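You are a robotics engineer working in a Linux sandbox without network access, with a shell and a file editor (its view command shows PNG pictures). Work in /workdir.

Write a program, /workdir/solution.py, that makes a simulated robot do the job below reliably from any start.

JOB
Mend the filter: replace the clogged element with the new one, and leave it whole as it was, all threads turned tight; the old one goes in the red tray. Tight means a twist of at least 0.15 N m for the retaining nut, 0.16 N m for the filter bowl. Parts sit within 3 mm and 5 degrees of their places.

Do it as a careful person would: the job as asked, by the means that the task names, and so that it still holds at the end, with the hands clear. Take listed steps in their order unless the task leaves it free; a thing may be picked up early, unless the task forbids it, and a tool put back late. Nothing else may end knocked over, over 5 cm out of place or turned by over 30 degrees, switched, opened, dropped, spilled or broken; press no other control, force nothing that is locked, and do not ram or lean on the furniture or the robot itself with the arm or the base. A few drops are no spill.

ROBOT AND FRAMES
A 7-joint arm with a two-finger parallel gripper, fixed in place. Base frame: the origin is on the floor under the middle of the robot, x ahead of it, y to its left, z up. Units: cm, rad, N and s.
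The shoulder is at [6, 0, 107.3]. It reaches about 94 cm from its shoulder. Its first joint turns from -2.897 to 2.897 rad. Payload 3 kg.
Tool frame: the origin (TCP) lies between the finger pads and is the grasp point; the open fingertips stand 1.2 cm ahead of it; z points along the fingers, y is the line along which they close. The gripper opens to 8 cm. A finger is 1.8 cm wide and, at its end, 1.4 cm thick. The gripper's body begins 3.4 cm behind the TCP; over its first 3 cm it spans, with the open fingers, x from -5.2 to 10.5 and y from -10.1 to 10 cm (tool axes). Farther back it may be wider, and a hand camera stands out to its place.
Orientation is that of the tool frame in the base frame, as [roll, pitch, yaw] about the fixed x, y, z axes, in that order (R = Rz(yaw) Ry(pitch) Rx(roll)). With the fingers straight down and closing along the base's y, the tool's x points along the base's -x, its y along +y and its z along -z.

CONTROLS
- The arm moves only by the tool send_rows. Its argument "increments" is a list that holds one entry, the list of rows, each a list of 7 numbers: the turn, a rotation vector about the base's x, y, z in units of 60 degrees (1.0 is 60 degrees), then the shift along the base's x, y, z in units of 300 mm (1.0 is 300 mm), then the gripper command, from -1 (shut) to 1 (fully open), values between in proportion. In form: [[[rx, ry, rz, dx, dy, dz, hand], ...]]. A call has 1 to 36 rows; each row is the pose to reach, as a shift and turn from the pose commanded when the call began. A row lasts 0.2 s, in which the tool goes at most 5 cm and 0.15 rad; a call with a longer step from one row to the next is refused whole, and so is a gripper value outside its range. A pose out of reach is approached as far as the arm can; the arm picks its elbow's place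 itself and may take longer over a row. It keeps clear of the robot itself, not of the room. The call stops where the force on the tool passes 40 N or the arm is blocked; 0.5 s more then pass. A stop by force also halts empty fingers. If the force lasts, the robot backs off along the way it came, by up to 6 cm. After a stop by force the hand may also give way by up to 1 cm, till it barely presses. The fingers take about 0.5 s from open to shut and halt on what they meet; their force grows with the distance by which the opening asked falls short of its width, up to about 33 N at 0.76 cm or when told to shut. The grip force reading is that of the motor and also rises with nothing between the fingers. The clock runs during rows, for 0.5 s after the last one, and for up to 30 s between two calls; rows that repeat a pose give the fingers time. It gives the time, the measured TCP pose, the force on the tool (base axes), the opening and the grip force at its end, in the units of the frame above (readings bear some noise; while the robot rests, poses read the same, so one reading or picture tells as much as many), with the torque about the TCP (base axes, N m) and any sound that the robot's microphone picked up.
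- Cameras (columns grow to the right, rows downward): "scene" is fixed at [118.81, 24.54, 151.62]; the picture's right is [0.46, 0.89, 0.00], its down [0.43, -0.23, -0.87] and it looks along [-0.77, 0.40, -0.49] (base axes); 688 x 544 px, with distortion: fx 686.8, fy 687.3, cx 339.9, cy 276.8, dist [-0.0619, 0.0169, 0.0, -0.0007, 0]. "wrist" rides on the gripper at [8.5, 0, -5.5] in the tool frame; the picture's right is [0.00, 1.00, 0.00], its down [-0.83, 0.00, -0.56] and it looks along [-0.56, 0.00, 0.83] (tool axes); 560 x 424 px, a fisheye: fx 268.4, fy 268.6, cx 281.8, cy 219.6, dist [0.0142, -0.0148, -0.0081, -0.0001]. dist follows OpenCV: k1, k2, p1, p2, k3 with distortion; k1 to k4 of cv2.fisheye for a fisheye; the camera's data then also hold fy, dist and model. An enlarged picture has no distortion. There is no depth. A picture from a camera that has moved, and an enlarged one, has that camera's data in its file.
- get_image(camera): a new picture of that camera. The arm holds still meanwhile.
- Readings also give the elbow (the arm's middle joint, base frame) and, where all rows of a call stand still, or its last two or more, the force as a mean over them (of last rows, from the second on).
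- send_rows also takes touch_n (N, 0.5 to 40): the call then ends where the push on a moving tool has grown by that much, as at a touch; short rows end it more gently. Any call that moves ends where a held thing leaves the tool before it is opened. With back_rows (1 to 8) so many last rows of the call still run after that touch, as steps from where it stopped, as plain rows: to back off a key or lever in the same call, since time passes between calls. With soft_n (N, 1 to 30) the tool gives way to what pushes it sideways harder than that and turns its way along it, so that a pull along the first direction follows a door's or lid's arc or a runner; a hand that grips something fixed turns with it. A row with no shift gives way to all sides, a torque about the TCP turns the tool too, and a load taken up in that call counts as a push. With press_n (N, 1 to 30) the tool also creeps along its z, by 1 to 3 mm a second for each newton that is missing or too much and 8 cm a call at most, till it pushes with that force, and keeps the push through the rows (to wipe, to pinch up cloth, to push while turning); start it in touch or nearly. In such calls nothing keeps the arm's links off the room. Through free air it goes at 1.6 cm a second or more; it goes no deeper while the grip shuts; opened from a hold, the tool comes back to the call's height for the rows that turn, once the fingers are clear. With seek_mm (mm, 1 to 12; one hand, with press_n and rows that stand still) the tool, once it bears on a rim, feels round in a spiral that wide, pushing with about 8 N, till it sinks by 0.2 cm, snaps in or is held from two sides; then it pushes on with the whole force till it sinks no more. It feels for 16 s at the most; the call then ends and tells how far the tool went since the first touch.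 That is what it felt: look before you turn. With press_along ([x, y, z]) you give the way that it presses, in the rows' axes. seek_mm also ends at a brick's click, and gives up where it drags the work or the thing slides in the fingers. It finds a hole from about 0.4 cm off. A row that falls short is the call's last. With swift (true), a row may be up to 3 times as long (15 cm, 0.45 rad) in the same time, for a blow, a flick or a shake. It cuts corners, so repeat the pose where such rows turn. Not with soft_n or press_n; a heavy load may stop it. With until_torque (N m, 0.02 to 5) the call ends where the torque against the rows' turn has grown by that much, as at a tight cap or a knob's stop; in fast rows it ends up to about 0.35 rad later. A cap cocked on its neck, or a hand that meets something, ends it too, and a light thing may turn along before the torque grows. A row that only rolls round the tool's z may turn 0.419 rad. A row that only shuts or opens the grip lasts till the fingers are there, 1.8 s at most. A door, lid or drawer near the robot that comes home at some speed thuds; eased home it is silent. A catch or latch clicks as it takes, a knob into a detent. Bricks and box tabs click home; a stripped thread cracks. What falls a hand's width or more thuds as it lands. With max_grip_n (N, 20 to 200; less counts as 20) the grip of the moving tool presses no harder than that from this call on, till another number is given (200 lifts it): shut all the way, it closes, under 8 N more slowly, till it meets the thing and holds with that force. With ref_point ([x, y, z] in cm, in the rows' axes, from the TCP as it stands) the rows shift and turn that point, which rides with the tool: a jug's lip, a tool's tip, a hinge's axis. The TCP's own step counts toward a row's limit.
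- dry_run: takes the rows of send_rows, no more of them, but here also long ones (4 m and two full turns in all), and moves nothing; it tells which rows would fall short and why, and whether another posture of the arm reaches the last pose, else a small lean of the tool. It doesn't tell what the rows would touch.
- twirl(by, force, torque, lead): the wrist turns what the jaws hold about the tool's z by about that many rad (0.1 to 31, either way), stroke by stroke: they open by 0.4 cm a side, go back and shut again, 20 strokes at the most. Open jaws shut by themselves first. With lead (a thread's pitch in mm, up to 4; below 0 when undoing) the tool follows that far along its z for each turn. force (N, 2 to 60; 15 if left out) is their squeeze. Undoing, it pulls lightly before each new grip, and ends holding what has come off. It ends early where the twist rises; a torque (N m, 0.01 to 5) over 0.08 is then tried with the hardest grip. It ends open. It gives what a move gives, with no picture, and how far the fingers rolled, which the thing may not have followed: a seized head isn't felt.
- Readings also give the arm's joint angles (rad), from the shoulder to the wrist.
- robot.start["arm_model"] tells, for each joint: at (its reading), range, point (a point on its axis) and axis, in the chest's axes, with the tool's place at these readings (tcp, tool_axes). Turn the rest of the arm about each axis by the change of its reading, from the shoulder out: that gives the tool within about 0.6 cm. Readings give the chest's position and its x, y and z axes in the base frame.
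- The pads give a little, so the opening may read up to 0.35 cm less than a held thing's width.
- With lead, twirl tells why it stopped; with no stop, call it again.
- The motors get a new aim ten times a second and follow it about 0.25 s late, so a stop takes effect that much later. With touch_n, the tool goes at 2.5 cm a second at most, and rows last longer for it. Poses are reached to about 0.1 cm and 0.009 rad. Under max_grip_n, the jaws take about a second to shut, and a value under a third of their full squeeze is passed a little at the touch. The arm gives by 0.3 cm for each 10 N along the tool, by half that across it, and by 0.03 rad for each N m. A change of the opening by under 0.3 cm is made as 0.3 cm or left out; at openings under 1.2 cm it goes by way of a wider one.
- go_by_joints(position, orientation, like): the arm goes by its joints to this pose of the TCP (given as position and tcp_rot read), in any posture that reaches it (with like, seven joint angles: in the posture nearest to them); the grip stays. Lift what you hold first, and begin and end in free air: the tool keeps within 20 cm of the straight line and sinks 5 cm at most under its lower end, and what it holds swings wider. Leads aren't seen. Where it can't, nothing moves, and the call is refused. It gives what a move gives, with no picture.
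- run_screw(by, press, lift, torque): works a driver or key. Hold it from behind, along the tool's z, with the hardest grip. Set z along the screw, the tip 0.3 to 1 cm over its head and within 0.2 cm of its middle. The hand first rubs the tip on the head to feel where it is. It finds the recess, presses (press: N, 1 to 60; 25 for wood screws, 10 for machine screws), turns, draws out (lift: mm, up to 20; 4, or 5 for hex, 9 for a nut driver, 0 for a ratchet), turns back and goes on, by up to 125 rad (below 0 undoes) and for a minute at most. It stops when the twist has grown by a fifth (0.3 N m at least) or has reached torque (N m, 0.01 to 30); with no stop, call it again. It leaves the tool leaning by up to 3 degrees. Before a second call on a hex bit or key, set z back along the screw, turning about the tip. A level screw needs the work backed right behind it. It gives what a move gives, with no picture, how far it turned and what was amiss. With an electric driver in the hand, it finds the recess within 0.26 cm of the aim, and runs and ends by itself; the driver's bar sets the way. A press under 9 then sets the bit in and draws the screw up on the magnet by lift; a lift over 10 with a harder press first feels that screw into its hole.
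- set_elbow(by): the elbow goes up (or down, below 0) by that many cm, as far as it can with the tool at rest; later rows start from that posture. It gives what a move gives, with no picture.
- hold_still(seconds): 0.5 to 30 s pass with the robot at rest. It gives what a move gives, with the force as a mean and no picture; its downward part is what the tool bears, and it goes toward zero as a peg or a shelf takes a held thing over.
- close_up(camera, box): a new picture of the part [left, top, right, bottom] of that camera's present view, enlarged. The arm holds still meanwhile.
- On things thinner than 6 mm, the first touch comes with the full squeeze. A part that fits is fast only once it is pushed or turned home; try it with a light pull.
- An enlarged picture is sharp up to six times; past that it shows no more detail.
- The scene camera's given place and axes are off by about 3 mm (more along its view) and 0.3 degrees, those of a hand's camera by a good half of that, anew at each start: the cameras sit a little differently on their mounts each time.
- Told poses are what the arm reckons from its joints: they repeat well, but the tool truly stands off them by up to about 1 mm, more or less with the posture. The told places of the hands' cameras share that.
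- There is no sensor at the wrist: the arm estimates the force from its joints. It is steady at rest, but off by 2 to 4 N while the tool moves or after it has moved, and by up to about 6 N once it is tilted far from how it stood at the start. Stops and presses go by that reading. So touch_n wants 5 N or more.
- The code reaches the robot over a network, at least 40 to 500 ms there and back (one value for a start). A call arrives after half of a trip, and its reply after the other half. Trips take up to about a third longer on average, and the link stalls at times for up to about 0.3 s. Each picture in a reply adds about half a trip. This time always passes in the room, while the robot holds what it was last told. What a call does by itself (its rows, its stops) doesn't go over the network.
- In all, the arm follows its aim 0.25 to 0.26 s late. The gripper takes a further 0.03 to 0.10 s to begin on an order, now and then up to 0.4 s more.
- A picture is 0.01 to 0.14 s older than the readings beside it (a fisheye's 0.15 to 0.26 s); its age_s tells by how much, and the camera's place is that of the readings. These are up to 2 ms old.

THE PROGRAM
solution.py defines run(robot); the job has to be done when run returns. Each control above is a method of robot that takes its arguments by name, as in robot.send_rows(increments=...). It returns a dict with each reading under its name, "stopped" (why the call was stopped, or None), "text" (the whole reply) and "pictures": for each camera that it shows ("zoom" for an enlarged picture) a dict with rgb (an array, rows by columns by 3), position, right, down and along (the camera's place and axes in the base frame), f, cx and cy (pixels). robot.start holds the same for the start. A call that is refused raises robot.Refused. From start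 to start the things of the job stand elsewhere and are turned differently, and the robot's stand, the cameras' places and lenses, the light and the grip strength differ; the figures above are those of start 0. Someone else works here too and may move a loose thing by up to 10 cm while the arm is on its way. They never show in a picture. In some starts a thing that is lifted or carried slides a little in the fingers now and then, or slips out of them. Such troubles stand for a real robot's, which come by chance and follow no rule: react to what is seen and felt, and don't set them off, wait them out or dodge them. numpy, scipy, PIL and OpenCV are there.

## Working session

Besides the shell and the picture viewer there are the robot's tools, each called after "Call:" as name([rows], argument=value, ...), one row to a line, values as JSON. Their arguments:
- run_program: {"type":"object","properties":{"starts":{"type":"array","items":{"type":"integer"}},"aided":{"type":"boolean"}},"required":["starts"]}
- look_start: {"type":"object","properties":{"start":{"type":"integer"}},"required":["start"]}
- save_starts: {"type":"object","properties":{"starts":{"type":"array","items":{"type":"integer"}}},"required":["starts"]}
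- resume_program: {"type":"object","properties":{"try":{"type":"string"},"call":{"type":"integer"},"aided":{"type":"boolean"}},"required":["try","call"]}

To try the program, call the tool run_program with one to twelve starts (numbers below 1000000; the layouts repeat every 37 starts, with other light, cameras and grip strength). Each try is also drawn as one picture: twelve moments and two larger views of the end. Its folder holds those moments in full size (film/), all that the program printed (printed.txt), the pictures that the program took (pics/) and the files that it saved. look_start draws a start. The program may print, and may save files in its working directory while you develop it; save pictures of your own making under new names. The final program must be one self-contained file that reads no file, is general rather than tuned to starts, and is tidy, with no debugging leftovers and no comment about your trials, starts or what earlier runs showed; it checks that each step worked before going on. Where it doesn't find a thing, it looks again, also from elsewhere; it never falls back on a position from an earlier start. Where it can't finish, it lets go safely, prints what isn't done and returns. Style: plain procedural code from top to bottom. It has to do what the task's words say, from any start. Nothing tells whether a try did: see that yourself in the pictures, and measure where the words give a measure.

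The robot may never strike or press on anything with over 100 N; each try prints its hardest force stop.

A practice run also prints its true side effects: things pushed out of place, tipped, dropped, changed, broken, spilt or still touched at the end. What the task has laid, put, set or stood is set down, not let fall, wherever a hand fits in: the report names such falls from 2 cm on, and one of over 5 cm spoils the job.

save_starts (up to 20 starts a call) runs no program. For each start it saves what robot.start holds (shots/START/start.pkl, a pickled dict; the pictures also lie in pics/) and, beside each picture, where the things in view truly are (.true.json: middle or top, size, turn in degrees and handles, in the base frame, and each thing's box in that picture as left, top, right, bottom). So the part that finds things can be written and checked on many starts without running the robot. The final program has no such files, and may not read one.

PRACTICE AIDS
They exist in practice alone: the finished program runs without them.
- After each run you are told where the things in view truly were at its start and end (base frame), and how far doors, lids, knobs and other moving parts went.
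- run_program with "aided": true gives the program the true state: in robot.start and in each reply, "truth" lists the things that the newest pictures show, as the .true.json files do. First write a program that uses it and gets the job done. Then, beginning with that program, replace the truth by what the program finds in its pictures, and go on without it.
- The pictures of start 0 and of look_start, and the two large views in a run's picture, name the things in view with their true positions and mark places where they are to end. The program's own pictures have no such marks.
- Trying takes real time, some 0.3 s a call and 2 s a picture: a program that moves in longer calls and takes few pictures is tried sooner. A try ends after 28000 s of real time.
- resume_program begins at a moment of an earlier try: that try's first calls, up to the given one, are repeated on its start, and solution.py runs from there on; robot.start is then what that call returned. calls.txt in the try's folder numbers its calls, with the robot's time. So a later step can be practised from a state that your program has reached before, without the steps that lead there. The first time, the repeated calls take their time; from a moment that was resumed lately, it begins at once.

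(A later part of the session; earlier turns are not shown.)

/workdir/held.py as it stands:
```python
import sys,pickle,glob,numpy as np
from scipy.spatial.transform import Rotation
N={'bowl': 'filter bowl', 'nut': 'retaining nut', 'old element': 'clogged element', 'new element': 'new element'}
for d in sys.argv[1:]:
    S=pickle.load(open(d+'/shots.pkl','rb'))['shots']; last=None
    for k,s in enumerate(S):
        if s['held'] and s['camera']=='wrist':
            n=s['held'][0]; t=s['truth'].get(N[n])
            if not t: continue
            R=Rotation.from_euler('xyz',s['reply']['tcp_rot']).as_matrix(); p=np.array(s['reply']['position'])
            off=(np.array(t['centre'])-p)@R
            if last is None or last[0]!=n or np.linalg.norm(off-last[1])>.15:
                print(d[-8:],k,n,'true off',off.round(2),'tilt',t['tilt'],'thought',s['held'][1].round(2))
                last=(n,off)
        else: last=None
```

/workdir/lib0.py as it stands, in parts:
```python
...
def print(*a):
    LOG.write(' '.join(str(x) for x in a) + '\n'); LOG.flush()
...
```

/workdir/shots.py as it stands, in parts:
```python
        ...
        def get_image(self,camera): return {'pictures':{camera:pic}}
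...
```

Call:
run_program(starts=[0,5,22,27], aided=true)

```text
start 0: the program ran to its end; ended at 642 s after 206 calls; force stops 0; side effects: none; picture: runs/018_start0/film.png
truly, at the start (base frame, cm): new element middle [38.8, 79.9, 76.6], turned 54.0 degrees; retaining nut middle [34.7, 68.0, 83.3], turned 0.0 degrees; filter bowl middle [34.7, 68.0, 82.7], turned 0.0 degrees; clogged element middle [34.7, 68.0, 79.8], turned 0.0 degrees; red tray top [19.7, 70.0, 74.4], turned 180.0 degrees
truly, at the end (base frame, cm): new element middle [38.8, 79.9, 76.6], turned 54.0 degrees; retaining nut middle [34.7, 68.0, 83.3], turned 0.0 degrees; filter bowl middle [34.7, 68.0, 83.3], turned 151.0 degrees; clogged element middle [34.7, 68.0, 79.8], turned 0.0 degrees; red tray top [19.7, 70.0, 74.4], turned 180.0 degrees; waste tray middle [19.7, 70.0, 75.7], turned 0.0 degrees; lens clip middle [4.5, 57.0, 74.9], turned 0.0 degrees; clamp ring middle [9.0, 72.0, 74.4], turned 180.0 degrees; long scan lens middle [3.5, 64.5, 75.3], turned 0.0 degrees; rotor nut middle [9.0, 80.0, 74.8], turned 0.0 degrees; lens clip middle [-1.5, 57.0, 74.9], turned 0.0 degrees; polygon mirror middle [0.5, 72.0, 74.6], turned 0.0 degrees
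truly, parts that move: air supply lever turns from 0 (shut) to 90 (open) degrees: 0 at the start, 0 to 0 on the way, 0 at the end
Mishap: the bowl slipped out of the fingers.
Mishap: the bowl doesn't come off.
Mishap: the bowl doesn't come off.
Mishap: the bowl doesn't come off.
Mishap: the bowl doesn't come off.
Mishap: the bowl doesn't come off.
Mishap: the bowl doesn't come off.
Mishap: the bowl doesn't come off.
Stopped, as the bowl doesn't come off. Not done: take the bowl off; take the nut off; put the old element in the tray; put the new element on; screw the nut tight; screw the bowl tight.

start 5: the program ran to its end; ended at 806 s after 257 calls; force stops 0; side effects: none; picture: runs/018_start5/film.png
truly, at the start (base frame, cm): new element middle [59.2, 14.7, 76.6], turned -153.0 degrees; retaining nut middle [48.0, 20.3, 83.3], turned -90.0 degrees; filter bowl middle [48.0, 20.3, 82.7], turned -90.0 degrees; clogged element middle [48.0, 20.3, 79.8], turned -90.0 degrees; red tray top [50.0, 35.3, 74.4], turned 90.0 degrees; air supply lever middle [59.0, -11.2, 81.7], turned to 0.0 degrees (shut 0.0, open 90.0); hose plug middle [45.3, -15.7, 74.7], turned -178.0 degrees; hose plug middle [41.4, -13.3, 74.7], turned -178.0 degrees; hose plug middle [49.2, -13.3, 74.7], turned -178.0 degrees; hose plug middle [37.5, -15.7, 74.7], turned -178.0 degrees; hose plug middle [53.1, -15.7, 74.7], turned -178.0 degrees
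truly, at the end (base frame, cm): new element middle [48.0, 20.3, 79.8], turned 147.0 degrees; retaining nut middle [48.0, 20.3, 83.3], turned 179.0 degrees; filter bowl middle [48.0, 20.3, 82.7], turned -37.0 degrees; clogged element middle [50.0, 35.5, 77.0], turned -76.0 degrees; red tray top [50.0, 35.3, 74.4], turned 90.0 degrees; waste tray middle [50.0, 35.3, 75.7], turned -90.0 degrees; leaflet middle [80.0, 30.3, 87.3], turned -75.0 degrees; clamp ring middle [52.0, 46.0, 74.4], turned 90.0 degrees; air supply lever middle [59.0, -11.2, 81.7], turned to 0.0 degrees (shut 0.0, open 90.0); rotor nut middle [60.0, 46.0, 74.8], turned -90.0 degrees; long scan lens middle [44.5, 51.5, 75.3], turned -90.0 degrees; lens clip middle [37.0, 50.5, 74.9], turned -90.0 degrees; hose plug middle [49.2, -13.3, 74.7], turned -178.0 degrees
truly, parts that move: air supply lever turns from 0 (shut) to 90 (open) degrees: 0 at the start, 0 to 0 on the way, 0 at the end
The filter is mended: new element in, nut and bowl tight, old element in the tray.

start 22: the program ran to its end; ended at 1074 s after 310 calls; force stops 0; side effects: none; picture: runs/018_start22/film.png
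truly, at the start (base frame, cm): new element middle [9.5, 67.7, 76.6], turned 36.0 degrees; retaining nut middle [14.7, 78.0, 83.3], turned 0.0 degrees; filter bowl middle [14.7, 78.0, 82.7], turned 0.0 degrees; clogged element middle [14.7, 78.0, 79.8], turned 0.0 degrees; red tray top [-0.3, 80.0, 74.4], turned 180.0 degrees; lens clip middle [-15.5, 67.0, 74.9], turned 0.0 degrees
truly, at the end (base frame, cm): new element middle [14.7, 78.0, 79.8], turned -175.0 degrees; retaining nut middle [14.7, 78.0, 83.3], turned 152.0 degrees; filter bowl middle [14.7, 78.0, 82.7], turned 18.0 degrees; clogged element middle [-0.2, 78.9, 77.0], turned -30.0 degrees; red tray top [-0.3, 80.0, 74.4], turned 180.0 degrees; waste tray middle [-0.3, 80.0, 75.7], turned 0.0 degrees; lens clip middle [-15.5, 67.0, 74.9], turned 0.0 degrees; long scan lens middle [-16.5, 74.5, 75.3], turned 0.0 degrees; clamp ring middle [-11.0, 82.0, 74.4], turned 180.0 degrees
truly, parts that move: air supply lever turns from 0 (shut) to 90 (open) degrees: 0 at the start, 0 to 0 on the way, 0 at the end
Mishap: the bowl doesn't come off.
Mishap: the bowl doesn't come off.
The filter is mended: new element in, nut and bowl tight, old element in the tray.

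start 27: the program ran to its end; ended at 741 s after 257 calls; force stops 0; side effects: none; picture: runs/018_start27/film.png
truly, at the start (base frame, cm): new element middle [16.7, 81.6, 76.6], turned -158.0 degrees; retaining nut middle [24.7, 68.0, 83.3], turned 0.0 degrees; filter bowl middle [24.7, 68.0, 82.7], turned 0.0 degrees; clogged element middle [24.7, 68.0, 79.8], turned 0.0 degrees; red tray top [9.7, 70.0, 74.4], turned -180.0 degrees; lens clip middle [-11.5, 57.0, 74.9], turned 0.0 degrees; lens clip middle [-5.5, 57.0, 74.9], turned 0.0 degrees
truly, at the end (base frame, cm): new element middle [24.7, 68.0, 79.8], turned -173.0 degrees; retaining nut middle [33.9, 59.1, 75.4], turned 87.0 degrees; filter bowl middle [38.7, 68.0, 79.5], turned 45.0 degrees; clogged element middle [9.8, 70.0, 77.0], turned 15.0 degrees; red tray top [9.7, 70.0, 74.4], turned -180.0 degrees; waste tray middle [9.7, 70.0, 75.7], turned 0.0 degrees; hose plug middle [58.3, 61.4, 74.7], turned -88.0 degrees; air supply lever middle [56.2, 79.0, 81.7], turned to 0.0 degrees (shut 0.0, open 90.0); hose plug middle [60.7, 57.5, 74.7], turned -88.0 degrees; hose plug middle [58.3, 69.2, 74.7], turned -88.0 degrees; hose plug middle [60.7, 65.3, 74.7], turned -88.0 degrees; hose plug middle [60.7, 73.1, 74.7], turned -88.0 degrees
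truly, parts that move: air supply lever turns from 0 (shut) to 90 (open) degrees: 0 at the start, 0 to 0 on the way, 0 at the end
Mishap: the nut slipped out of the fingers.
Mishap: the nut isn't where it was.
Mishap: the nut isn't where it was.
Mishap: the nut slipped out of the fingers.
Mishap: the nut slipped out of the fingers.
Mishap: a pose was out of the arm's reach.
Mishap: the hand can't get at the nut.
Mishap: the hand can't get at the nut.
Mishap: the hand can't get at the nut.
Stopped, as the hand can't get at the nut. Not done: screw the nut tight; screw the bowl tight.
```

```bash
cd /workdir; cat > lg.sh <<'E'
#!/bin/sh
# lg.sh run from to
grep -v "track head True\|track tray\|spot tray" runs/$1/log.txt | awk -v a=$2 -v b=$3 '$1>=a && $1<=b' | sed 's/ax\[0.0, 0.0, 1.0\]//; s/stopped in row [0-9]*: the force on the tool changed by as much.*/TOUCH/; s/  */ /g; s/, /,/g' | cut -c1-${4:-190}
E
chmod +x lg.sh; ./lg.sh 018_start0 55 330 | grep -v "height bowl"; echo; ./lg.sh 018_start22 55 330 | grep "twirl\|!\|>"; echo;  ./lg.sh 018_start5 400 900 | grep -v "track\|height"
```

```text
 58.9 reached bowl [34.76,68.06,87.72]
 123.3 * twirl (34.73 67.99 88.14) op 5.09 F (0.00 -0.40 0.20) T -0.04 q3 0.8 q7 -3.3 el 120 fingers rolled: -15.359 strokes: 6
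 153.9 * twirl (34.78 67.81 88.85) op 3.26 F (0.00 -1.10 -1.10) T 0.05 q3 0.8 q7 -3.3 el 121 it has come off its thread and is still held fingers rolled: -6.283 strokes: 3
 154.9 hold None 3.26 32.80
 154.9 > put_aside
 156.8 * send_rows (34.83 67.78 94.54) op 0.00 F (-0.80 -0.10 0.30) T 0.02 q3 0.8 q7 -3.3 el 123 stopped in row 5: the held thing left the tool; the commande
 156.8 ! put_aside Mishap('the bowl slipped out of the fingers')
 156.8 ! take_off Mishap('the bowl slipped out of the fingers')
 156.8 > recover bowl
 159.2 > find bowl [34.81,68.04,89.49]
 172.2 spot bowl (0.64 [34.68,68.04,83.63] ax[0.0,-0.0,1.0]) true [34.7,68.0,83.3] tilt 0
 172.2 > take_off bowl
 212.7 reached bowl [34.7,68.07,88.21]
 225.2 * twirl (34.65 68.07 88.27) op 5.09 F (-0.20 -0.60 0.90) T -0.06 q3 0.5 q7 -0.9 el 122 the twist at the wrist rose to the torque asked for fingers rolled: -0.157 strokes: 2
 225.2 ! take_off Mishap("the bowl doesn't come off")
 225.2 > recover bowl
 227.6 > find bowl [34.72,68.07,83.22]
 242.4 spot bowl (0.65 [34.67,68.06,83.61] ax[0.0,-0.0,1.0]) true [34.7,68.0,83.3] tilt 0
 242.4 > take_off bowl
 280.8 reached bowl [34.7,68.06,88.21]
 292.6 * twirl (34.69 68.04 88.28) op 5.09 F (0.50 0.40 1.50) T -0.03 q3 0.5 q7 -0.9 el 122 the twist at the wrist rose to the torque asked for fingers rolled: -0.279 strokes: 2
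 292.6 ! take_off Mishap("the bowl doesn't come off")
 292.6 > recover bowl
 295.0 > find bowl [34.72,68.06,83.22]
 309.8 spot bowl (0.63 [34.69,68.06,83.6] ax[0.0,-0.0,1.0]) true [34.7,68.0,83.3] tilt 0
 309.8 > take_off bowl

 125.2 * twirl (14.73 78.02 88.25) op 5.10 F (1.30 0.40 -1.60) T 0.14 q3 0.7 q7 -3.4 el 115 fingers rolled: -15.359 strokes: 6
 202.2 * twirl (14.68 78.01 88.65) op 5.07 F (-0.40 -0.50 0.60) T -0.06 q3 0.4 q7 -1.6 el 117 it turns too hard,or the strokes slip,at about 0.76 N m fingers rolled: -10.367 strokes: 8 stopp
 202.2 ! take_off Mishap("the bowl doesn't come off")
 202.2 > recover bowl
 204.7 > find bowl [14.7,78.04,82.72]
 218.6 > take_off bowl
 314.3 * twirl (14.77 78.07 88.79) op 5.07 F (0.30 -2.60 0.50) T 0.01 q3 0.6 q7 -2.5 el 115 the twist at the wrist rose to the torque asked for fingers rolled: -7.784 strokes: 7
 314.3 ! take_off Mishap("the bowl doesn't come off")
 314.3 > recover bowl
 316.5 > find bowl [14.73,78.03,83.28]
 329.2 > take_off bowl

 408.2 * send_rows (50.01 35.52 78.77) op 3.93 F (-0.10 2.00 1.50) T 0.02 q3 0.4 q7 -0.4 el 130 TOUCH
 408.2 lower gap 0.00
 410.6 > put_on new element
 410.6 > stand_up new element
 410.6 grip [59.08,14.74,78.43] ax[-0.09,0.0,-1.0] roll -2.88 tilt 0.00
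 429.3 reached new element [59.35,14.64,78.43]
 430.5 hold None 3.90 26.00
 435.6 held new element ([0.12,0.04,1.79] ax[-0.08,0.01,-1.0]) score 0.68 ([47.85,20.46,88.31] ax[-0.01,-0.0,1.0]) true [47.8,20.5,88.3] tilt 1
 441.5 lower gap 1.19
 441.5 held new element ([0.07,0.04,1.8] ax[-0.08,0.01,-1.0]) score 0.77 ([47.93,20.39,80.99] ax[-0.01,-0.0,1.0]) true [47.9,20.4,81.0] tilt 1
 446.5 * send_rows (48.01 20.30 81.63) op 3.90 F (0.50 2.00 0.00) T 0.08 q3 0.6 q7 -1.5 el 135 TOUCH
 446.5 lower gap 0.02
 448.9 > screw_on nut
 448.9 > put_on nut
 448.9 > stand_up nut
 448.9 grip [61.78,24.36,76.07] ax[0.0,0.0,-1.0] roll -2.21 tilt 0.00
 465.8 reached nut [61.84,24.43,76.06]
 467.0 hold None 2.47 25.60
 472.2 held nut ([0.02,0.04,1.18] ax[-0.01,-0.01,-1.0]) score 0.62 ([47.89,20.38,86.62] ax[0.01,0.0,1.0]) true [47.9,20.4,86.6] tilt 1
 474.7 lower gap 1.14
 474.7 held nut ([0.03,0.05,1.14] ax[-0.01,-0.01,-1.0]) score 0.73 ([47.92,20.29,85.19] ax[0.01,0.0,1.0]) true [48.0,20.3,85.2] tilt 1
 479.2 * send_rows (47.98 20.41 85.48) op 2.47 F (-0.10 0.60 0.30) T 0.10 q3 0.7 q7 -1.4 el 137 TOUCH
 479.2 lower gap 0.33
 485.4 * send_rows (47.96 20.35 85.05) op 2.47 F (-1.80 1.20 2.10) T -0.07 q3 0.6 q7 -1.4 el 137 stopped in row 5: it sank and bears again,or is held from t time_s: 485.4 | position: [47.96,
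 485.4 held nut ([0.05,0.05,1.14] ax[-0.01,-0.01,-1.0]) score 0.79 ([47.94,20.3,83.91] ax[0.0,-0.0,1.0]) true [48.0,20.3,83.9] tilt 0
 499.3 reached nut [47.91,20.33,85.07]
 560.9 * twirl (47.97 20.34 84.78) op 3.90 F (0.80 0.50 0.20) T -0.03 q3 0.0 q7 1.7 el 137 fingers rolled: 18.151 strokes: 7
 576.9 reached nut [47.92,20.42,84.7]
 636.8 * twirl (48.00 20.33 84.58) op 3.87 F (-0.40 1.10 0.60) T -0.19 q3 -0.1 q7 1.8 el 137 fingers rolled: 18.326 strokes: 7
 654.0 reached nut [47.97,20.39,84.45]
 667.5 * twirl (47.99 20.34 84.45) op 3.87 F (0.30 0.90 0.00) T -0.07 q3 -0.1 q7 0.7 el 137 the twist at the wrist rose to the torque asked for fingers rolled: 1.117 strokes: 3
 669.9 > screw_on bowl
 669.9 > put_on bowl
 669.9 > stand_up bowl
 669.9 grip [47.9,6.47,84.51] ax[0.0,0.0,-1.0] roll -0.89 tilt 0.00
 683.3 reached bowl [47.86,6.48,84.46]
 684.5 hold None 3.30 26.20
 689.7 held bowl ([-0.01,0.04,5.01] ax[-0.0,0.01,-1.0]) score 0.73 ([47.89,20.38,90.31] ax[-0.01,0.0,1.0]) true [47.9,20.4,90.4] tilt 0
 693.1 lower gap 1.17
 693.1 held bowl ([-0.07,0.04,5.02] ax[-0.0,0.01,-1.0]) score 0.67 ([47.89,20.41,84.43] ax[-0.01,0.0,1.0]) true [47.9,20.4,84.5] tilt 0
 695.9 * send_rows (47.99 20.30 88.31) op 3.30 F (0.00 -0.30 1.00) T -0.01 q3 -0.0 q7 -0.9 el 138 TOUCH
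 695.9 lower gap 0.02
 708.5 reached bowl [47.89,20.3,88.28]
 769.5 * twirl (47.98 20.32 87.70) op 5.10 F (-0.50 0.60 1.70) T -0.05 q3 0.0 q7 1.7 el 138 fingers rolled: 18.151 strokes: 7
 786.0 reached bowl [47.92,20.3,87.69]
 798.1 * twirl (47.97 20.29 87.68) op 5.10 F (-2.40 0.90 -0.10) T 0.02 q3 0.0 q7 -0.2 el 138 the twist at the wrist rose to the torque asked for fingers rolled: 0.367 strokes: 2
 800.3 > withdraw
 806.1 cpu 27.89
```

```bash
cd /workdir && ./lg.sh 018_start27 340 900 | grep -v "height\|element"
```

```text
 374.1 * twirl (24.72 67.98 85.53) op 2.48 F (-1.20 -0.30 -1.90) T -0.15 q3 0.9 q7 -3.3 el 121 it has come off its thread and is still held fingers rolled: -9.425 strokes: 4
 375.2 hold None 2.48 25.80
 375.2 > put_aside
 384.4 held nut ([0.05,-0.04,1.01] ax[0.0,0.01,-1.0]) score 0.81 ([36.77,58.05,86.76] ax[-0.01,0.01,1.0]) true [36.7,58.1,86.7] tilt 1
 387.9 * send_rows (36.63 58.07 86.42) op 0.00 F (1.10 0.50 -1.20) T 0.16 q3 0.3 q7 -0.1 el 129 stopped in row 3: the held thing left the tool; the commande heard: thud
 387.9 ! lower Mishap('the nut slipped out of the fingers')
 387.9 ! put_aside Mishap('the nut slipped out of the fingers')
 387.9 ! take_off Mishap('the nut slipped out of the fingers')
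 387.9 > recover nut
 390.4 > find nut [36.66,58.0,85.41]
 405.5 spot nut (0.57 [37.21,59.3,74.9] ax[-0.0,-0.0,-1.0]) true [37.0,58.9,75.4] tilt 99
 405.5 > take_off nut
 405.5 grip [24.68,68.03,81.57] ax[-0.02,0.08,-1.0] roll -0.54 tilt 0.00
 431.2 hold None 3.88 26.10
 445.0 * send_rows (9.68 70.09 78.72) op 3.88 F (1.10 1.90 -0.40) T 0.03 q3 0.3 q7 -0.4 el 122 TOUCH
 445.0 lower gap -0.06
 447.5 grip [16.76,81.55,78.43] ax[-0.04,0.17,-0.98] roll -0.42 tilt 0.00
 466.2 hold None 3.95 26.20
 476.0 lower gap 1.23
 480.4 * send_rows (24.62 68.12 81.55) op 3.95 F (1.20 1.70 0.70) T 0.06 q3 0.3 q7 -0.1 el 124 TOUCH
 480.4 lower gap -0.04
 482.9 > screw_on nut
 482.9 > put_on nut
 482.9 > stand_up nut
 482.9 grip [37.21,59.3,76.31] ax[0.38,0.66,-0.64] roll -3.06 tilt 1.90
 497.3 track nut True 0.40 ([37.18,58.51,74.9] ax[-0.0,-0.0,-1.0]) true [37.0,58.9,75.4] tilt 99
 503.5 track nut False 0.32 ([37.18,58.51,74.9] ax[-0.0,-0.0,-1.0]) true [37.0,58.9,75.4] tilt 99
 503.5 ! reach_round Mishap("the nut isn't where it was")
 503.5 ! stand_up Mishap("the nut isn't where it was")
 503.5 ! put_on Mishap("the nut isn't where it was")
 503.5 ! screw_on Mishap("the nut isn't where it was")
 503.5 > recover nut
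 506.5 > find nut [37.18,58.51,74.9]
 529.1 spot nut (0.53 [37.23,59.36,74.92] ax[-0.0,0.0,-1.0]) true [37.0,58.9,75.4] tilt 99
 529.1 > screw_on nut
 529.1 > put_on nut
 529.1 > stand_up nut
 529.1 grip [37.23,59.36,76.33] ax[0.38,0.66,-0.64] roll -3.06 tilt 1.90
 544.1 track nut False 0.36 ([37.23,59.36,74.92] ax[-0.0,0.0,-1.0]) true [37.0,58.9,75.4] tilt 99
 544.1 ! reach_round Mishap("the nut isn't where it was")
 544.1 ! stand_up Mishap("the nut isn't where it was")
 544.1 ! put_on Mishap("the nut isn't where it was")
 544.1 ! screw_on Mishap("the nut isn't where it was")
 544.1 > recover nut
 546.9 > find nut [37.23,59.36,74.92]
 561.5 spot nut (0.68 [37.03,58.92,75.53] ax[-0.38,-0.9,-0.2]) true [37.0,58.9,75.4] tilt 99
 561.5 > screw_on nut
 561.5 > put_on nut
 561.5 > stand_up nut
 561.5 grip [36.84,58.47,75.96] ax[0.16,0.39,-0.91] roll -0.12 tilt 0.50
 572.3 track nut True 0.69 ([37.07,58.95,75.53] ax[-0.39,-0.9,-0.2]) true [37.0,58.9,75.4] tilt 99
 576.9 track nut True 0.74 ([37.07,59.0,75.53] ax[-0.39,-0.9,-0.2]) true [37.0,58.9,75.4] tilt 99
 580.5 track nut True 0.78 ([37.09,58.95,75.53] ax[-0.38,-0.9,-0.2]) true [37.0,58.9,75.4] tilt 99
 584.3 track nut True 0.71 ([37.07,58.89,75.53] ax[-0.37,-0.91,-0.2]) true [37.0,58.9,75.4] tilt 99
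 585.6 reached nut [36.89,58.49,75.95]
 586.9 hold None 3.08 26.50
 586.9 > put_aside
 588.9 * send_rows (36.91 58.43 84.24) op 0.00 F (1.20 1.60 -0.60) T -0.06 q3 0.1 q7 -0.1 el 129 stopped in row 6: the held thing left the tool; the commande
 588.9 ! put_aside Mishap('the nut slipped out of the fingers')
 588.9 ! stand_up Mishap('the nut slipped out of the fingers')
 588.9 ! put_on Mishap('the nut slipped out of the fingers')
 588.9 ! screw_on Mishap('the nut slipped out of the fingers')
 588.9 > recover nut
 591.5 > find nut [37.11,58.9,83.82]
 607.1 spot nut (0.90 [31.68,61.42,74.91] ax[-0.0,-0.0,1.0]) true [31.7,61.4,74.9] tilt 0
 607.1 > screw_on nut
 607.1 > put_on nut
 607.1 > stand_up nut
 607.1 grip [31.68,61.42,76.36] ax[0.15,0.55,-0.82] roll -3.34 tilt 0.00
 612.5 track nut True 0.95 ([31.64,61.42,74.91] ax[-0.0,-0.0,1.0]) true [31.7,61.4,74.9] tilt 0
 617.8 track nut True 0.95 ([31.66,61.42,74.91] ax[-0.0,-0.0,1.0]) true [31.7,61.4,74.9] tilt 0
 621.4 track nut True 0.93 ([31.64,61.42,74.91] ax[-0.0,-0.0,1.0]) true [31.7,61.4,74.9] tilt 0
 624.6 track nut True 0.92 ([31.64,61.43,74.91] ax[-0.0,-0.0,1.0]) true [31.7,61.4,74.9] tilt 0
 625.9 reached nut [31.63,61.44,76.36]
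 627.2 hold None 2.52 25.50
 631.5 * send_rows (29.11 63.82 88.18) op 0.00 F (0.30 -0.70 -2.20) T 0.03 q3 -0.2 q7 -2.3 el 130 stopped in row 6: the held thing left the tool; the commande heard: thud
 631.5 ! put_on Mishap('the nut slipped out of the fingers')
 631.5 ! screw_on Mishap('the nut slipped out of the fingers')
 631.5 > recover nut
 633.8 > find nut [28.99,63.72,86.75]
 647.3 spot nut (0.59 [34.28,58.93,74.92] ax[0.0,-0.0,-1.0]) true [33.9,59.1,75.4] tilt 99
 647.3 > screw_on nut
 647.3 > put_on nut
 647.3 > stand_up nut
 647.3 grip [34.28,58.93,76.33] ax[0.38,0.66,-0.64] roll -2.99 tilt 1.90
 669.5 track nut True 0.42 ([34.29,59.0,74.92] ax[0.0,-0.0,-1.0]) true [33.9,59.1,75.4] tilt 99
 673.3 * send_rows (34.31 58.99 86.99) op 4.90 F (2.00 -0.40 0.10) T 0.24 q3 -0.2 q7 -3.0 el 128 out of reach,approached as far as the arm can: row 9 (row 9: joint 6 at its end (1 is at the 
 673.3 ! reach_round Mishap("a pose was out of the arm's reach")
 673.3 ! stand_up Mishap("a pose was out of the arm's reach")
 673.3 ! put_on Mishap("a pose was out of the arm's reach")
 673.3 ! screw_on Mishap("a pose was out of the arm's reach")
 673.3 > recover nut
 675.7 > find nut [34.29,59.0,74.92]
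 690.0 spot nut (0.67 [33.94,59.14,75.49] ax[-0.85,0.49,-0.2]) true [33.9,59.1,75.4] tilt 99
 690.0 > screw_on nut
 690.0 > put_on nut
 690.0 > stand_up nut
 690.0 ! stand_up Mishap("the hand can't get at the nut")
 690.0 ! put_on Mishap("the hand can't get at the nut")
 690.0 ! screw_on Mishap("the hand can't get at the nut")
 690.0 > recover nut
 698.2 > find nut [33.94,59.14,75.49]
 709.3 spot nut (0.67 [33.92,59.12,75.59] ax[-0.85,0.48,-0.2]) true [33.9,59.1,75.4] tilt 99
 709.3 > screw_on nut
 709.3 > put_on nut
 709.3 > stand_up nut
 709.3 ! stand_up Mishap("the hand can't get at the nut")
 709.3 ! put_on Mishap("the hand can't get at the nut")
 709.3 ! screw_on Mishap("the hand can't get at the nut")
 709.3 > recover nut
 717.4 > find nut [33.92,59.12,75.59]
 728.4 spot nut (0.68 [33.92,59.11,75.53] ax[-0.86,0.47,-0.2]) true [33.9,59.1,75.4] tilt 99
 728.4 > screw_on nut
 728.4 > put_on nut
 728.4 > stand_up nut
 728.4 ! stand_up Mishap("the hand can't get at the nut")
 728.4 ! put_on Mishap("the hand can't get at the nut")
 728.4 ! screw_on Mishap("the hand can't get at the nut")
 728.4 > withdraw
 740.9 cpu 79.76
```

```bash
cd /workdir && python3 held.py runs/018_start*; grep -n "twirl" runs/018_start0/calls.txt | head -4; grep -n twirl runs/018_start22/calls.txt | head -5; ./lg.sh 018_start22 200 420 | grep "twirl\|height\|spot\|reached"; ./lg.sh 018_start0 172 230 | grep "height\|reached"; cat runs/018_start0/calls.txt | sed -n 44,66p | tr '\n' ';'
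```

```text
_start22 29 bowl true off [-0.02  0.04  5.86] tilt 0 thought [0.03 0.   5.02]
_start22 35 nut true off [-0.02  0.02  1.02] tilt 1 thought [ 0.12 -0.    1.11]
_start22 41 old element true off [ 0.31 -0.03  1.76] tilt 0 thought [0.17 0.   1.73]
_start22 49 new element true off [-0.31  0.05  1.79] tilt 0 thought [-0.24 -0.    1.74]
_start22 56 nut true off [-0.35  0.06  1.31] tilt 1 thought [-0.33  0.    1.25]
_start22 78 bowl true off [0.06 0.01 5.05] tilt 0 thought [-0.04 -0.    5.05]
_start27 13 bowl true off [-0.04 -0.02  4.92] tilt 0 thought [-0.03  0.    5.01]
_start27 19 nut true off [0.02 0.03 1.07] tilt 1 thought [ 0.09 -0.    1.11]
_start27 28 old element true off [0.32 0.03 1.68] tilt 0 thought [0.17 0.   1.74]
_start27 36 new element true off [ 0.3  -0.01  1.73] tilt 0 thought [0.35 0.   1.83]
8_start5 13 bowl true off [-0.07  0.04  5.09] tilt 1 thought [-0.15 -0.    5.02]
8_start5 19 nut true off [-0.06  0.03  1.25] tilt 1 thought [-0.03 -0.    1.19]
8_start5 25 old element true off [ 0.15 -0.06  1.74] tilt 1 thought [0.22 0.   1.79]
8_start5 33 new element true off [0.07 0.06 1.8 ] tilt 1 thought [ 0.18 -0.    1.75]
8_start5 40 nut true off [0.01 0.02 1.2 ] tilt 1 thought [0.01 0.   1.13]
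8_start5 63 bowl true off [-0.03  0.03  4.92] tilt 0 thought [-0.    0.    4.95]
31:31 123.3 s twirl
32:32 153.9 s twirl
58:58 225.2 s twirl
82:82 292.6 s twirl
31:31 125.2 s twirl
32:32 202.2 s twirl
56:56 314.3 s twirl
80:80 399.6 s twirl
104:104 493.2 s twirl
 202.2 * twirl (14.68 78.01 88.65) op 5.07 F (-0.40 -0.50 0.60) T -0.06 q3 0.4 q7 -1.6 el 117 it turns too hard,or the strokes slip,at about 0.76 N m fingers rolled: -10.367 strokes: 8 stopp
 218.6 spot bowl (0.65 [14.71,78.01,83.39] ax[-0.01,-0.0,1.0]) true [14.7,78.0,83.3] tilt 0
 246.9 height bowl 0.60 0.65 true [14.7,78.0,83.3] tilt 0
 248.2 height bowl 0.58 0.68 true [14.7,78.0,83.3] tilt 0
 251.0 height bowl 0.58 0.67 true [14.7,78.0,83.3] tilt 0
 255.5 reached bowl [14.68,77.98,88.32]
 314.3 * twirl (14.77 78.07 88.79) op 5.07 F (0.30 -2.60 0.50) T 0.01 q3 0.6 q7 -2.5 el 115 the twist at the wrist rose to the torque asked for fingers rolled: -7.784 strokes: 7
 329.2 spot bowl (0.63 [14.71,78.02,83.42] ax[-0.0,-0.0,1.0]) true [14.7,78.0,83.3] tilt 0
 356.4 height bowl 0.67 0.70 true [14.7,78.0,83.3] tilt 0
 357.8 height bowl 0.61 0.71 true [14.7,78.0,83.3] tilt 0
 360.5 height bowl 0.59 0.71 true [14.7,78.0,83.3] tilt 0
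 365.0 reached bowl [14.72,78.01,88.32]
 399.6 * twirl (14.68 77.98 89.11) op 3.28 F (0.90 -0.50 0.00) T 0.06 q3 0.7 q7 -3.4 el 115 it has come off its thread and is still held fingers rolled: -5.934 strokes: 5
 204.3 height bowl 0.50 0.69 true [34.7,68.0,83.3] tilt 0
 205.6 height bowl 0.49 0.71 true [34.7,68.0,83.3] tilt 0
 208.2 height bowl 0.52 0.68 true [34.7,68.0,83.3] tilt 0
 212.7 reached bowl [34.7,68.07,88.21]
44 172.2 s send_rows;45 172.3 s get_image;46 200.1 s send_rows;47 204.3 s send_rows;48 204.4 s get_image;49 205.6 s send_rows;50 205.7 s get_image;51 206.8 s send_rows;52 208.2 s send_rows;53 208.4 s get_image;54 209.5 s send_rows;55 211.5 s send_rows;56 211.7 s get_image;57 212.7 s send_rows;58 225.2 s twirl;59 226.4 s send_rows;60 227.6 s send_rows;61 229.2 s send_rows;62 232.9 s send_rows;63 233.0 s get_image;64 236.1 s send_rows;65 236.2 s get_image;66 239.3 s send_rows;
```

```bash
cd /workdir && cat > solution.py <<'E'
import numpy as np
def run(robot):
    def go(tag,dz=0,rz=0,hand=-1,n=2,**k):
        rows=[[0,0,rz*(i+1)/n/(np.pi/3),0,0,dz*(i+1)/n/30,hand] for i in range(n)]; rows+= [rows[-1]]*2
        r=robot.send_rows(increments=[rows],**k)
        t=[x for x in robot.get_image(camera='scene').get('truth',[]) if x['name']=='filter bowl']
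        print(tag,r['position'],'yaw %.2f'%r['tcp_rot'][2],'op',r['opening'],'F',r['force'],'T',r['ft_torque'],(r['stopped'] or '')[:40],t and (t[0]['centre'][2],t[0]['yaw'],t[0]['tilt']))
        return r
    go('open',hand=.4)
    go('grip')
    for i in range(3): go('up',dz=.15)
    go('down',dz=-.45)
    for i in range(3): go('undo',rz=.1)
    for i in range(3): go('up',dz=.15)
    for i in range(3): go('undo',rz=.1)
    for i in range(4): go('do',rz=-.25)
    for i in range(3): go('up',dz=.15)
E
```

```text
(no output)
```

Call:
resume_program(try="018_start0", call=57, aided=true)

```text
start 0: the program ran to its end; ended at 248 s after 44 calls; force stops 0; side effects: filter bowl is still touched; picture: runs/019_start0/film.png
truly, at the start (base frame, cm): new element middle [38.8, 79.9, 76.6], turned 54.0 degrees; retaining nut middle [34.7, 68.0, 83.3], turned 0.0 degrees; filter bowl middle [34.7, 68.0, 82.7], turned 0.0 degrees; clogged element middle [34.7, 68.0, 79.8], turned 0.0 degrees; red tray top [19.7, 70.0, 74.4], turned 180.0 degrees
truly, at the end (base frame, cm): new element middle [38.8, 79.9, 76.6], turned 54.0 degrees; retaining nut middle [34.7, 68.0, 83.3], turned 0.0 degrees; filter bowl middle [34.7, 68.0, 84.1], turned 132.0 degrees; clogged element middle [34.7, 68.0, 79.8], turned 0.0 degrees; red tray top [19.7, 70.0, 74.4], turned 180.0 degrees; waste tray middle [19.7, 70.0, 75.7], turned 0.0 degrees; clamp ring middle [9.0, 72.0, 74.4], turned 180.0 degrees; rotor nut middle [9.0, 80.0, 74.8], turned 0.0 degrees; air supply lever middle [66.2, 79.0, 81.7], turned to 0.0 degrees (shut 0.0, open 90.0); long scan lens middle [3.5, 64.5, 75.3], turned 0.0 degrees; lens clip middle [4.5, 57.0, 74.9], turned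 0.0 degrees; leaflet middle [26.9, 102.7, 87.3], turned 11.0 degrees; hose plug middle [68.3, 69.2, 74.7], turned -88.0 degrees; polygon mirror middle [0.5, 72.0, 74.6], turned 0.0 degrees; hose plug middle [68.3, 61.4, 74.7], turned -88.0 degrees; beam sensor middle [0.5, 80.0, 75.5], turned 0.0 degrees
truly, parts that move: air supply lever turns from 0 (shut) to 90 (open) degrees: 0 at the start, 0 to 0 on the way, 0 at the end
open [34.71, 68.08, 88.23] yaw -1.17 op 5.76 F [0.8, -0.9, 0.6] T [0.09, -0.02, 0.11]  (83.3, 154.0, 0)
grip [34.69, 68.08, 88.27] yaw -1.17 op 3.26 F [0.7, -1.2, 2.9] T [0.06, -0.03, 0.13]  (83.3, 154.0, 0)
up [34.69, 68.08, 88.27] yaw -1.18 op 3.26 F [0.9, -0.6, -1.9] T [0.09, -0.06, 0.12]  (83.3, 154.0, 0)
up [34.71, 68.12, 88.49] yaw -1.18 op 3.26 F [0.4, -0.9, -0.8] T [0.01, -0.13, -0.09]  (83.5, 154.0, 0)
up [34.71, 68.08, 88.62] yaw -1.17 op 3.26 F [0.4, -1.1, -0.9] T [0.04, -0.13, -0.08]  (83.7, 154.0, 0)
down [34.68, 68.12, 88.27] yaw -1.17 op 3.26 F [0.5, -0.4, 1.1] T [0.01, -0.09, 0.03]  (83.3, 154.0, 0)
undo [34.68, 68.12, 88.27] yaw -1.07 op 3.26 F [-0.1, -1.1, 3.5] T [0.14, -0.08, 0.0]  (83.3, 160.0, 0)
undo [34.66, 68.12, 88.27] yaw -0.97 op 3.26 F [0.1, -1.3, 3.6] T [0.14, -0.02, 0.15]  (83.3, 166.0, 0)
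undo [34.66, 68.11, 88.27] yaw -0.87 op 3.26 F [-0.2, -0.7, 4.2] T [0.08, -0.07, 0.08]  (83.3, 172.0, 0)
up [34.67, 68.07, 88.33] yaw -0.87 op 3.26 F [-0.1, -0.6, 0.4] T [0.04, -0.09, 0.07]  (83.4, 172.0, 0)
up [34.67, 68.08, 88.5] yaw -0.87 op 3.26 F [-0.3, -0.5, 0.6] T [0.08, -0.13, 0.0]  (83.5, 172.0, 0)
up [34.67, 68.07, 88.65] yaw -0.87 op 3.26 F [-0.5, -0.7, 0.4] T [0.13, -0.15, 0.03]  (83.7, 172.0, 0)
undo [34.72, 68.04, 88.64] yaw -0.78 op 3.26 F [-0.2, -0.4, 0.0] T [-0.04, -0.21, 0.0]  (83.7, 177.0, 0)
undo [34.7, 68.05, 88.63] yaw -0.67 op 3.26 F [-0.1, -1.0, -0.4] T [0.03, -0.26, 0.12]  (83.7, -177.0, 0)
undo [34.71, 68.04, 88.66] yaw -0.57 op 3.26 F [0.1, -0.9, 0.1] T [-0.03, -0.18, 0.1]  (83.7, -171.0, 0)
do [34.69, 68.05, 88.6] yaw -0.82 op 3.26 F [0.2, 0.8, -0.4] T [-0.12, -0.17, 0.03]  (83.6, 175.0, 0)
do [34.69, 68.05, 88.62] yaw -1.07 op 3.26 F [-0.1, -1.1, -0.2] T [-0.02, -0.26, 0.08]  (83.7, 160.0, 0)
do [34.71, 68.05, 88.62] yaw -1.32 op 3.26 F [-0.3, -1.5, -0.7] T [0.16, -0.14, 0.0]  (83.7, 146.0, 0)
do [34.71, 68.06, 88.67] yaw -1.57 op 3.26 F [-0.4, -1.6, -0.6] T [0.09, -0.3, 0.0]  (83.7, 132.0, 0)
up [34.72, 68.08, 88.8] yaw -1.57 op 3.26 F [-0.7, -1.5, -0.7] T [0.06, -0.36, -0.01]  (83.8, 132.0, 0)
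up [34.71, 68.07, 88.94] yaw -1.57 op 3.26 F [-0.6, -1.1, -1.2] T [-0.02, -0.35, -0.02]  (84.0, 132.0, 0)
up [34.71, 68.08, 89.09] yaw -1.57 op 3.26 F [-0.9, -0.9, -1.0] T [-0.02, -0.4, -0.07]  (84.1, 132.0, 0)
```

```bash
cd /workdir && python3 - <<'E'
s=open('solution.py').read()
s=s[:s.index("    go('open'")]+'''    r=robot.twirl(by=-30,force=30,lead=-2,torque=0.8); print(r['text'][:900].replace('\\n',' | '))
    go('open',hand=.4)
    go('grip')
    for i in range(3): go('undo',rz=.1)
    for i in range(3): go('up',dz=.15)
    go('down',dz=-.45)
    go('open',hand=.4)
    r=robot.twirl(by=-30,force=30,lead=-2); print(r['text'][:900].replace('\\n',' | '))
    go('stay')
'''
open('solution.py','w').write(s)
E
```

```text
(no output)
```

Call:
resume_program(try="018_start0", call=57, aided=true)

```text
start 0: the program ran to its end; ended at 280 s after 24 calls; force stops 0; side effects: filter bowl is still touched; picture: runs/020_start0/film.png
truly, at the start (base frame, cm): new element middle [38.8, 79.9, 76.6], turned 54.0 degrees; retaining nut middle [34.7, 68.0, 83.3], turned 0.0 degrees; filter bowl middle [34.7, 68.0, 82.7], turned 0.0 degrees; clogged element middle [34.7, 68.0, 79.8], turned 0.0 degrees; red tray top [19.7, 70.0, 74.4], turned 180.0 degrees
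truly, at the end (base frame, cm): new element middle [38.8, 79.9, 76.6], turned 54.0 degrees; retaining nut middle [34.7, 68.0, 83.3], turned 0.0 degrees; filter bowl middle [34.7, 68.0, 83.3], turned -75.0 degrees; clogged element middle [34.7, 68.0, 79.8], turned 0.0 degrees; red tray top [19.7, 70.0, 74.4], turned 180.0 degrees; waste tray middle [19.7, 70.0, 75.7], turned 0.0 degrees; clamp ring middle [9.0, 72.0, 74.4], turned 180.0 degrees; rotor nut middle [9.0, 80.0, 74.8], turned 0.0 degrees; long scan lens middle [3.5, 64.5, 75.3], turned 0.0 degrees; air supply lever middle [66.2, 79.0, 81.7], turned to 0.0 degrees (shut 0.0, open 90.0); lens clip middle [4.5, 57.0, 74.9], turned 0.0 degrees; leaflet middle [26.9, 102.7, 87.3], turned 11.0 degrees; hose plug middle [68.3, 69.2, 74.7], turned -88.0 degrees; polygon mirror middle [0.5, 72.0, 74.6], turned 0.0 degrees; hose plug middle [68.3, 61.4, 74.7], turned -88.0 degrees; beam sensor middle [0.5, 80.0, 75.5], turned 0.0 degrees
truly, parts that move: air supply lever turns from 0 (shut) to 90 (open) degrees: 0 at the start, 0 to 0 on the way, 0 at the end
time_s: 225.2 | position: [34.66, 68.05, 88.28] | tcp_rot: [3.14, -0.004, -0.864] | force: [-0.2, -0.6, 0.9] | mean force: [-0.16, -0.7, 0.91] | ft_torque: [0.04, -0.06, -0.08] | opening: 5.09 | finger_force: 0.0 | joint angles: [0.841, 0.867, 0.466, 1.335, -0.412, 1.037, -0.904] | elbow: [22.5, 23.99, 122.1] | chest position: [-0.02, -0.02, 107.32] | chest axes: [[1.0, 0.0, 0.0], [0.0, 1.0, 0.0], [0.0, 0.0, 1.0]] | fingers rolled: -0.157 | strokes: 2 | stopped: the twist at the wrist rose to the torque asked for
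open [34.66, 68.05, 88.28] yaw -0.86 op 5.6 F [-0.1, -0.7, 0.9] T [0.07, -0.05, -0.07]  (83.3, 154.0, 0)
grip [34.66, 68.05, 88.28] yaw -0.86 op 3.3 F [-0.1, -0.7, 0.8] T [0.07, -0.08, -0.08]  (83.3, 154.0, 0)
undo [34.66, 68.04, 88.28] yaw -0.79 op 3.3 F [-1.1, -0.7, 1.1] T [0.05, -0.19, -0.74]  (83.3, 156.0, 0)
undo [34.62, 68.06, 88.29] yaw -0.68 op 3.3 F [-0.5, -0.4, 0.8] T [0.04, -0.13, -0.48]  (83.3, 156.0, 0)
undo [34.66, 68.02, 88.29] yaw -0.58 op 3.26 F [-0.5, 0.3, 0.7] T [-0.08, -0.19, -0.62]  (83.3, 156.0, 0)
up [34.66, 68.02, 88.29] yaw -0.58 op 3.26 F [-0.3, 0.4, -2.0] T [-0.07, -0.17, -0.59]  (83.3, 156.0, 0)
up [34.66, 68.04, 88.59] yaw -0.56 op 3.26 F [0.1, 0.1, 0.1] T [-0.15, -0.24, 0.07]  (83.6, 157.0, 0)
up [34.67, 68.02, 88.72] yaw -0.56 op 3.26 F [0.3, -0.1, 0.0] T [-0.09, -0.17, 0.04]  (83.7, 157.0, 0)
down [34.68, 68.03, 88.28] yaw -0.56 op 3.26 F [0.1, -0.5, 0.6] T [-0.09, -0.2, 0.06]  (83.3, 157.0, 0)
open [34.68, 68.03, 88.28] yaw -0.56 op 5.57 F [0.2, -0.6, 1.3] T [-0.08, -0.19, 0.06]  (83.3, 157.0, 0)
time_s: 277.8 | position: [34.71, 68.04, 88.33] | tcp_rot: [3.14, -0.004, -1.159] | force: [0.0, 0.3, 0.5] | mean force: [0.06, 0.23, 0.55] | ft_torque: [-0.11, -0.14, 0.0] | opening: 5.09 | finger_force: 0.1 | joint angles: [0.888, 0.848, 0.394, 1.339, -0.346, 1.026, -0.639] | elbow: [21.7, 24.3, 122.49] | chest position: [-0.02, -0.02, 107.32] | chest axes: [[1.0, 0.0, 0.0], [0.0, 1.0, 0.0], [0.0, 0.0, 1.0]] | fingers rolled: -2.321 | strokes: 5 | stopped: it turns too hard, or the strokes slip, at about 1.01 N m
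stay [34.71, 68.04, 88.33] yaw -1.16 op 3.26 F [0.1, 0.3, 0.5] T [-0.12, -0.14, 0.01]  (83.3, -75.0, 0)
```

```bash
cd /workdir && for r in 017_start22 017_start5 017_start27 018_start22 018_start27 018_start5; do echo $r; grep "twirl" runs/$r/log.txt | sed 's/  */ /g; s/ F (.*el / el /' | cut -c1-150; done
```

```text
017_start22
 124.4 * twirl (14.74 78.00 88.27) op 5.10 el 115 fingers rolled: -15.359 strokes: 6
 175.2 * twirl (14.72 78.01 88.45) op 5.10 el 117 it turns too hard, or the strokes slip, at about 0.75 N m fingers rolled: -6.789 strokes: 5 stopped:
 265.5 * twirl (14.86 78.07 89.08) op 3.28 el 115 it has come off its thread and is still held fingers rolled: -5.934 strokes: 5
 360.5 * twirl (14.74 78.02 84.60) op 3.86 el 113 fingers rolled: -15.359 strokes: 6
 431.5 * twirl (14.72 78.02 84.80) op 3.86 el 114 fingers rolled: -15.708 strokes: 6
 474.1 * twirl (14.74 78.09 85.40) op 2.46 el 114 it has come off its thread and is still held fingers rolled: -9.425 strokes: 4
017_start5
 121.1 * twirl (48.02 20.33 88.32) op 5.10 el 138 fingers rolled: -15.01 strokes: 6
 151.3 * twirl (48.00 20.36 88.94) op 3.30 el 138 it has come off its thread and is still held fingers rolled: -6.458 strokes: 3
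 243.8 * twirl (48.00 20.34 84.61) op 3.87 el 135 fingers rolled: -15.708 strokes: 6
 314.6 * twirl (47.99 20.32 84.92) op 3.87 el 136 fingers rolled: -15.708 strokes: 6
 370.5 * twirl (48.02 20.34 85.62) op 2.47 el 136 it has come off its thread and is still held fingers rolled: -12.566 strokes: 5
017_start27
 130.9 * twirl (24.69 68.00 88.20) op 5.08 el 122 fingers rolled: -15.533 strokes: 6
 161.4 * twirl (24.67 67.99 88.86) op 3.29 el 122 it has come off its thread and is still held fingers rolled: -6.283 strokes: 3
 254.4 * twirl (24.67 68.02 84.52) op 3.92 el 120 fingers rolled: -15.533 strokes: 6
 326.0 * twirl (24.67 68.01 84.78) op 3.92 el 120 fingers rolled: -15.708 strokes: 6
 368.8 * twirl (24.73 67.97 85.46) op 2.52 el 120 it has come off its thread and is still held fingers rolled: -9.425 strokes: 4
018_start22
 125.2 * twirl (14.73 78.02 88.25) op 5.10 el 115 fingers rolled: -15.359 strokes: 6
 202.2 * twirl (14.68 78.01 88.65) op 5.07 el 117 it turns too hard, or the strokes slip, at about 0.76 N m fingers rolled: -10.367 strokes: 8 stopped
 314.3 * twirl (14.77 78.07 88.79) op 5.07 el 115 the twist at the wrist rose to the torque asked for fingers rolled: -7.784 strokes: 7
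 399.6 * twirl (14.68 77.98 89.11) op 3.28 el 115 it has come off its thread and is still held fingers rolled: -5.934 strokes: 5
 493.2 * twirl (14.74 78.01 84.62) op 3.86 el 113 fingers rolled: -15.359 strokes: 6
 565.7 * twirl (14.71 78.03 84.82) op 3.86 el 113 fingers rolled: -15.708 strokes: 6
 608.5 * twirl (14.77 77.95 85.35) op 2.46 el 114 it has come off its thread and is still held fingers rolled: -9.425 strokes: 4
 819.3 * twirl (14.76 77.99 84.93) op 3.89 el 115 fingers rolled: 18.326 strokes: 7
 896.5 * twirl (14.74 78.00 84.51) op 3.89 el 115 fingers rolled: 18.326 strokes: 7
 928.3 * twirl (14.73 78.04 84.48) op 3.86 el 115 the twist at the wrist rose to the torque asked for fingers rolled: 1.117 strokes: 3
1035.8 * twirl (14.67 78.02 87.84) op 5.07 el 117 fingers rolled: 18.326 strokes: 7
1064.9 * twirl (14.70 78.10 87.74) op 5.10 el 116 the twist at the wrist rose to the torque asked for fingers rolled: 0.209 strokes: 2
018_start27
 131.4 * twirl (24.67 68.03 88.20) op 5.08 el 122 fingers rolled: -15.533 strokes: 6
 162.1 * twirl (24.67 68.08 88.85) op 3.29 el 122 it has come off its thread and is still held fingers rolled: -6.283 strokes: 3
 259.9 * twirl (24.70 67.97 84.67) op 3.92 el 120 fingers rolled: -15.533 strokes: 6
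 331.1 * twirl (24.69 67.97 84.95) op 3.99 el 120 fingers rolled: -15.708 strokes: 6
 374.1 * twirl (24.72 67.98 85.53) op 2.48 el 121 it has come off its thread and is still held fingers rolled: -9.425 strokes: 4
018_start5
 121.1 * twirl (48.02 20.33 88.29) op 5.10 el 138 fingers rolled: -15.01 strokes: 6
 151.3 * twirl (48.09 20.44 88.94) op 3.30 el 138 it has come off its thread and is still held fingers rolled: -6.458 strokes: 3
 243.3 * twirl (48.00 20.32 84.67) op 3.87 el 135 fingers rolled: -15.708 strokes: 6
 314.1 * twirl (47.99 20.36 84.96) op 3.85 el 136 fingers rolled: -15.708 strokes: 6
 356.6 * twirl (48.02 20.36 85.67) op 2.47 el 136 it has come off its thread and is still held fingers rolled: -9.425 strokes: 4
 560.9 * twirl (47.97 20.34 84.78) op 3.90 el 137 fingers rolled: 18.151 strokes: 7
 636.8 * twirl (48.00 20.33 84.58) op 3.87 el 137 fingers rolled: 18.326 strokes: 7
 667.5 * twirl (47.99 20.34 84.45) op 3.87 el 137 the twist at the wrist rose to the torque asked for fingers rolled: 1.117 strokes: 3
 769.5 * twirl (47.98 20.32 87.70) op 5.10 el 138 fingers rolled: 18.151 strokes: 7
 798.1 * twirl (47.97 20.29 87.68) op 5.10 el 138 the twist at the wrist rose to the torque asked for fingers rolled: 0.367 strokes: 2
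```

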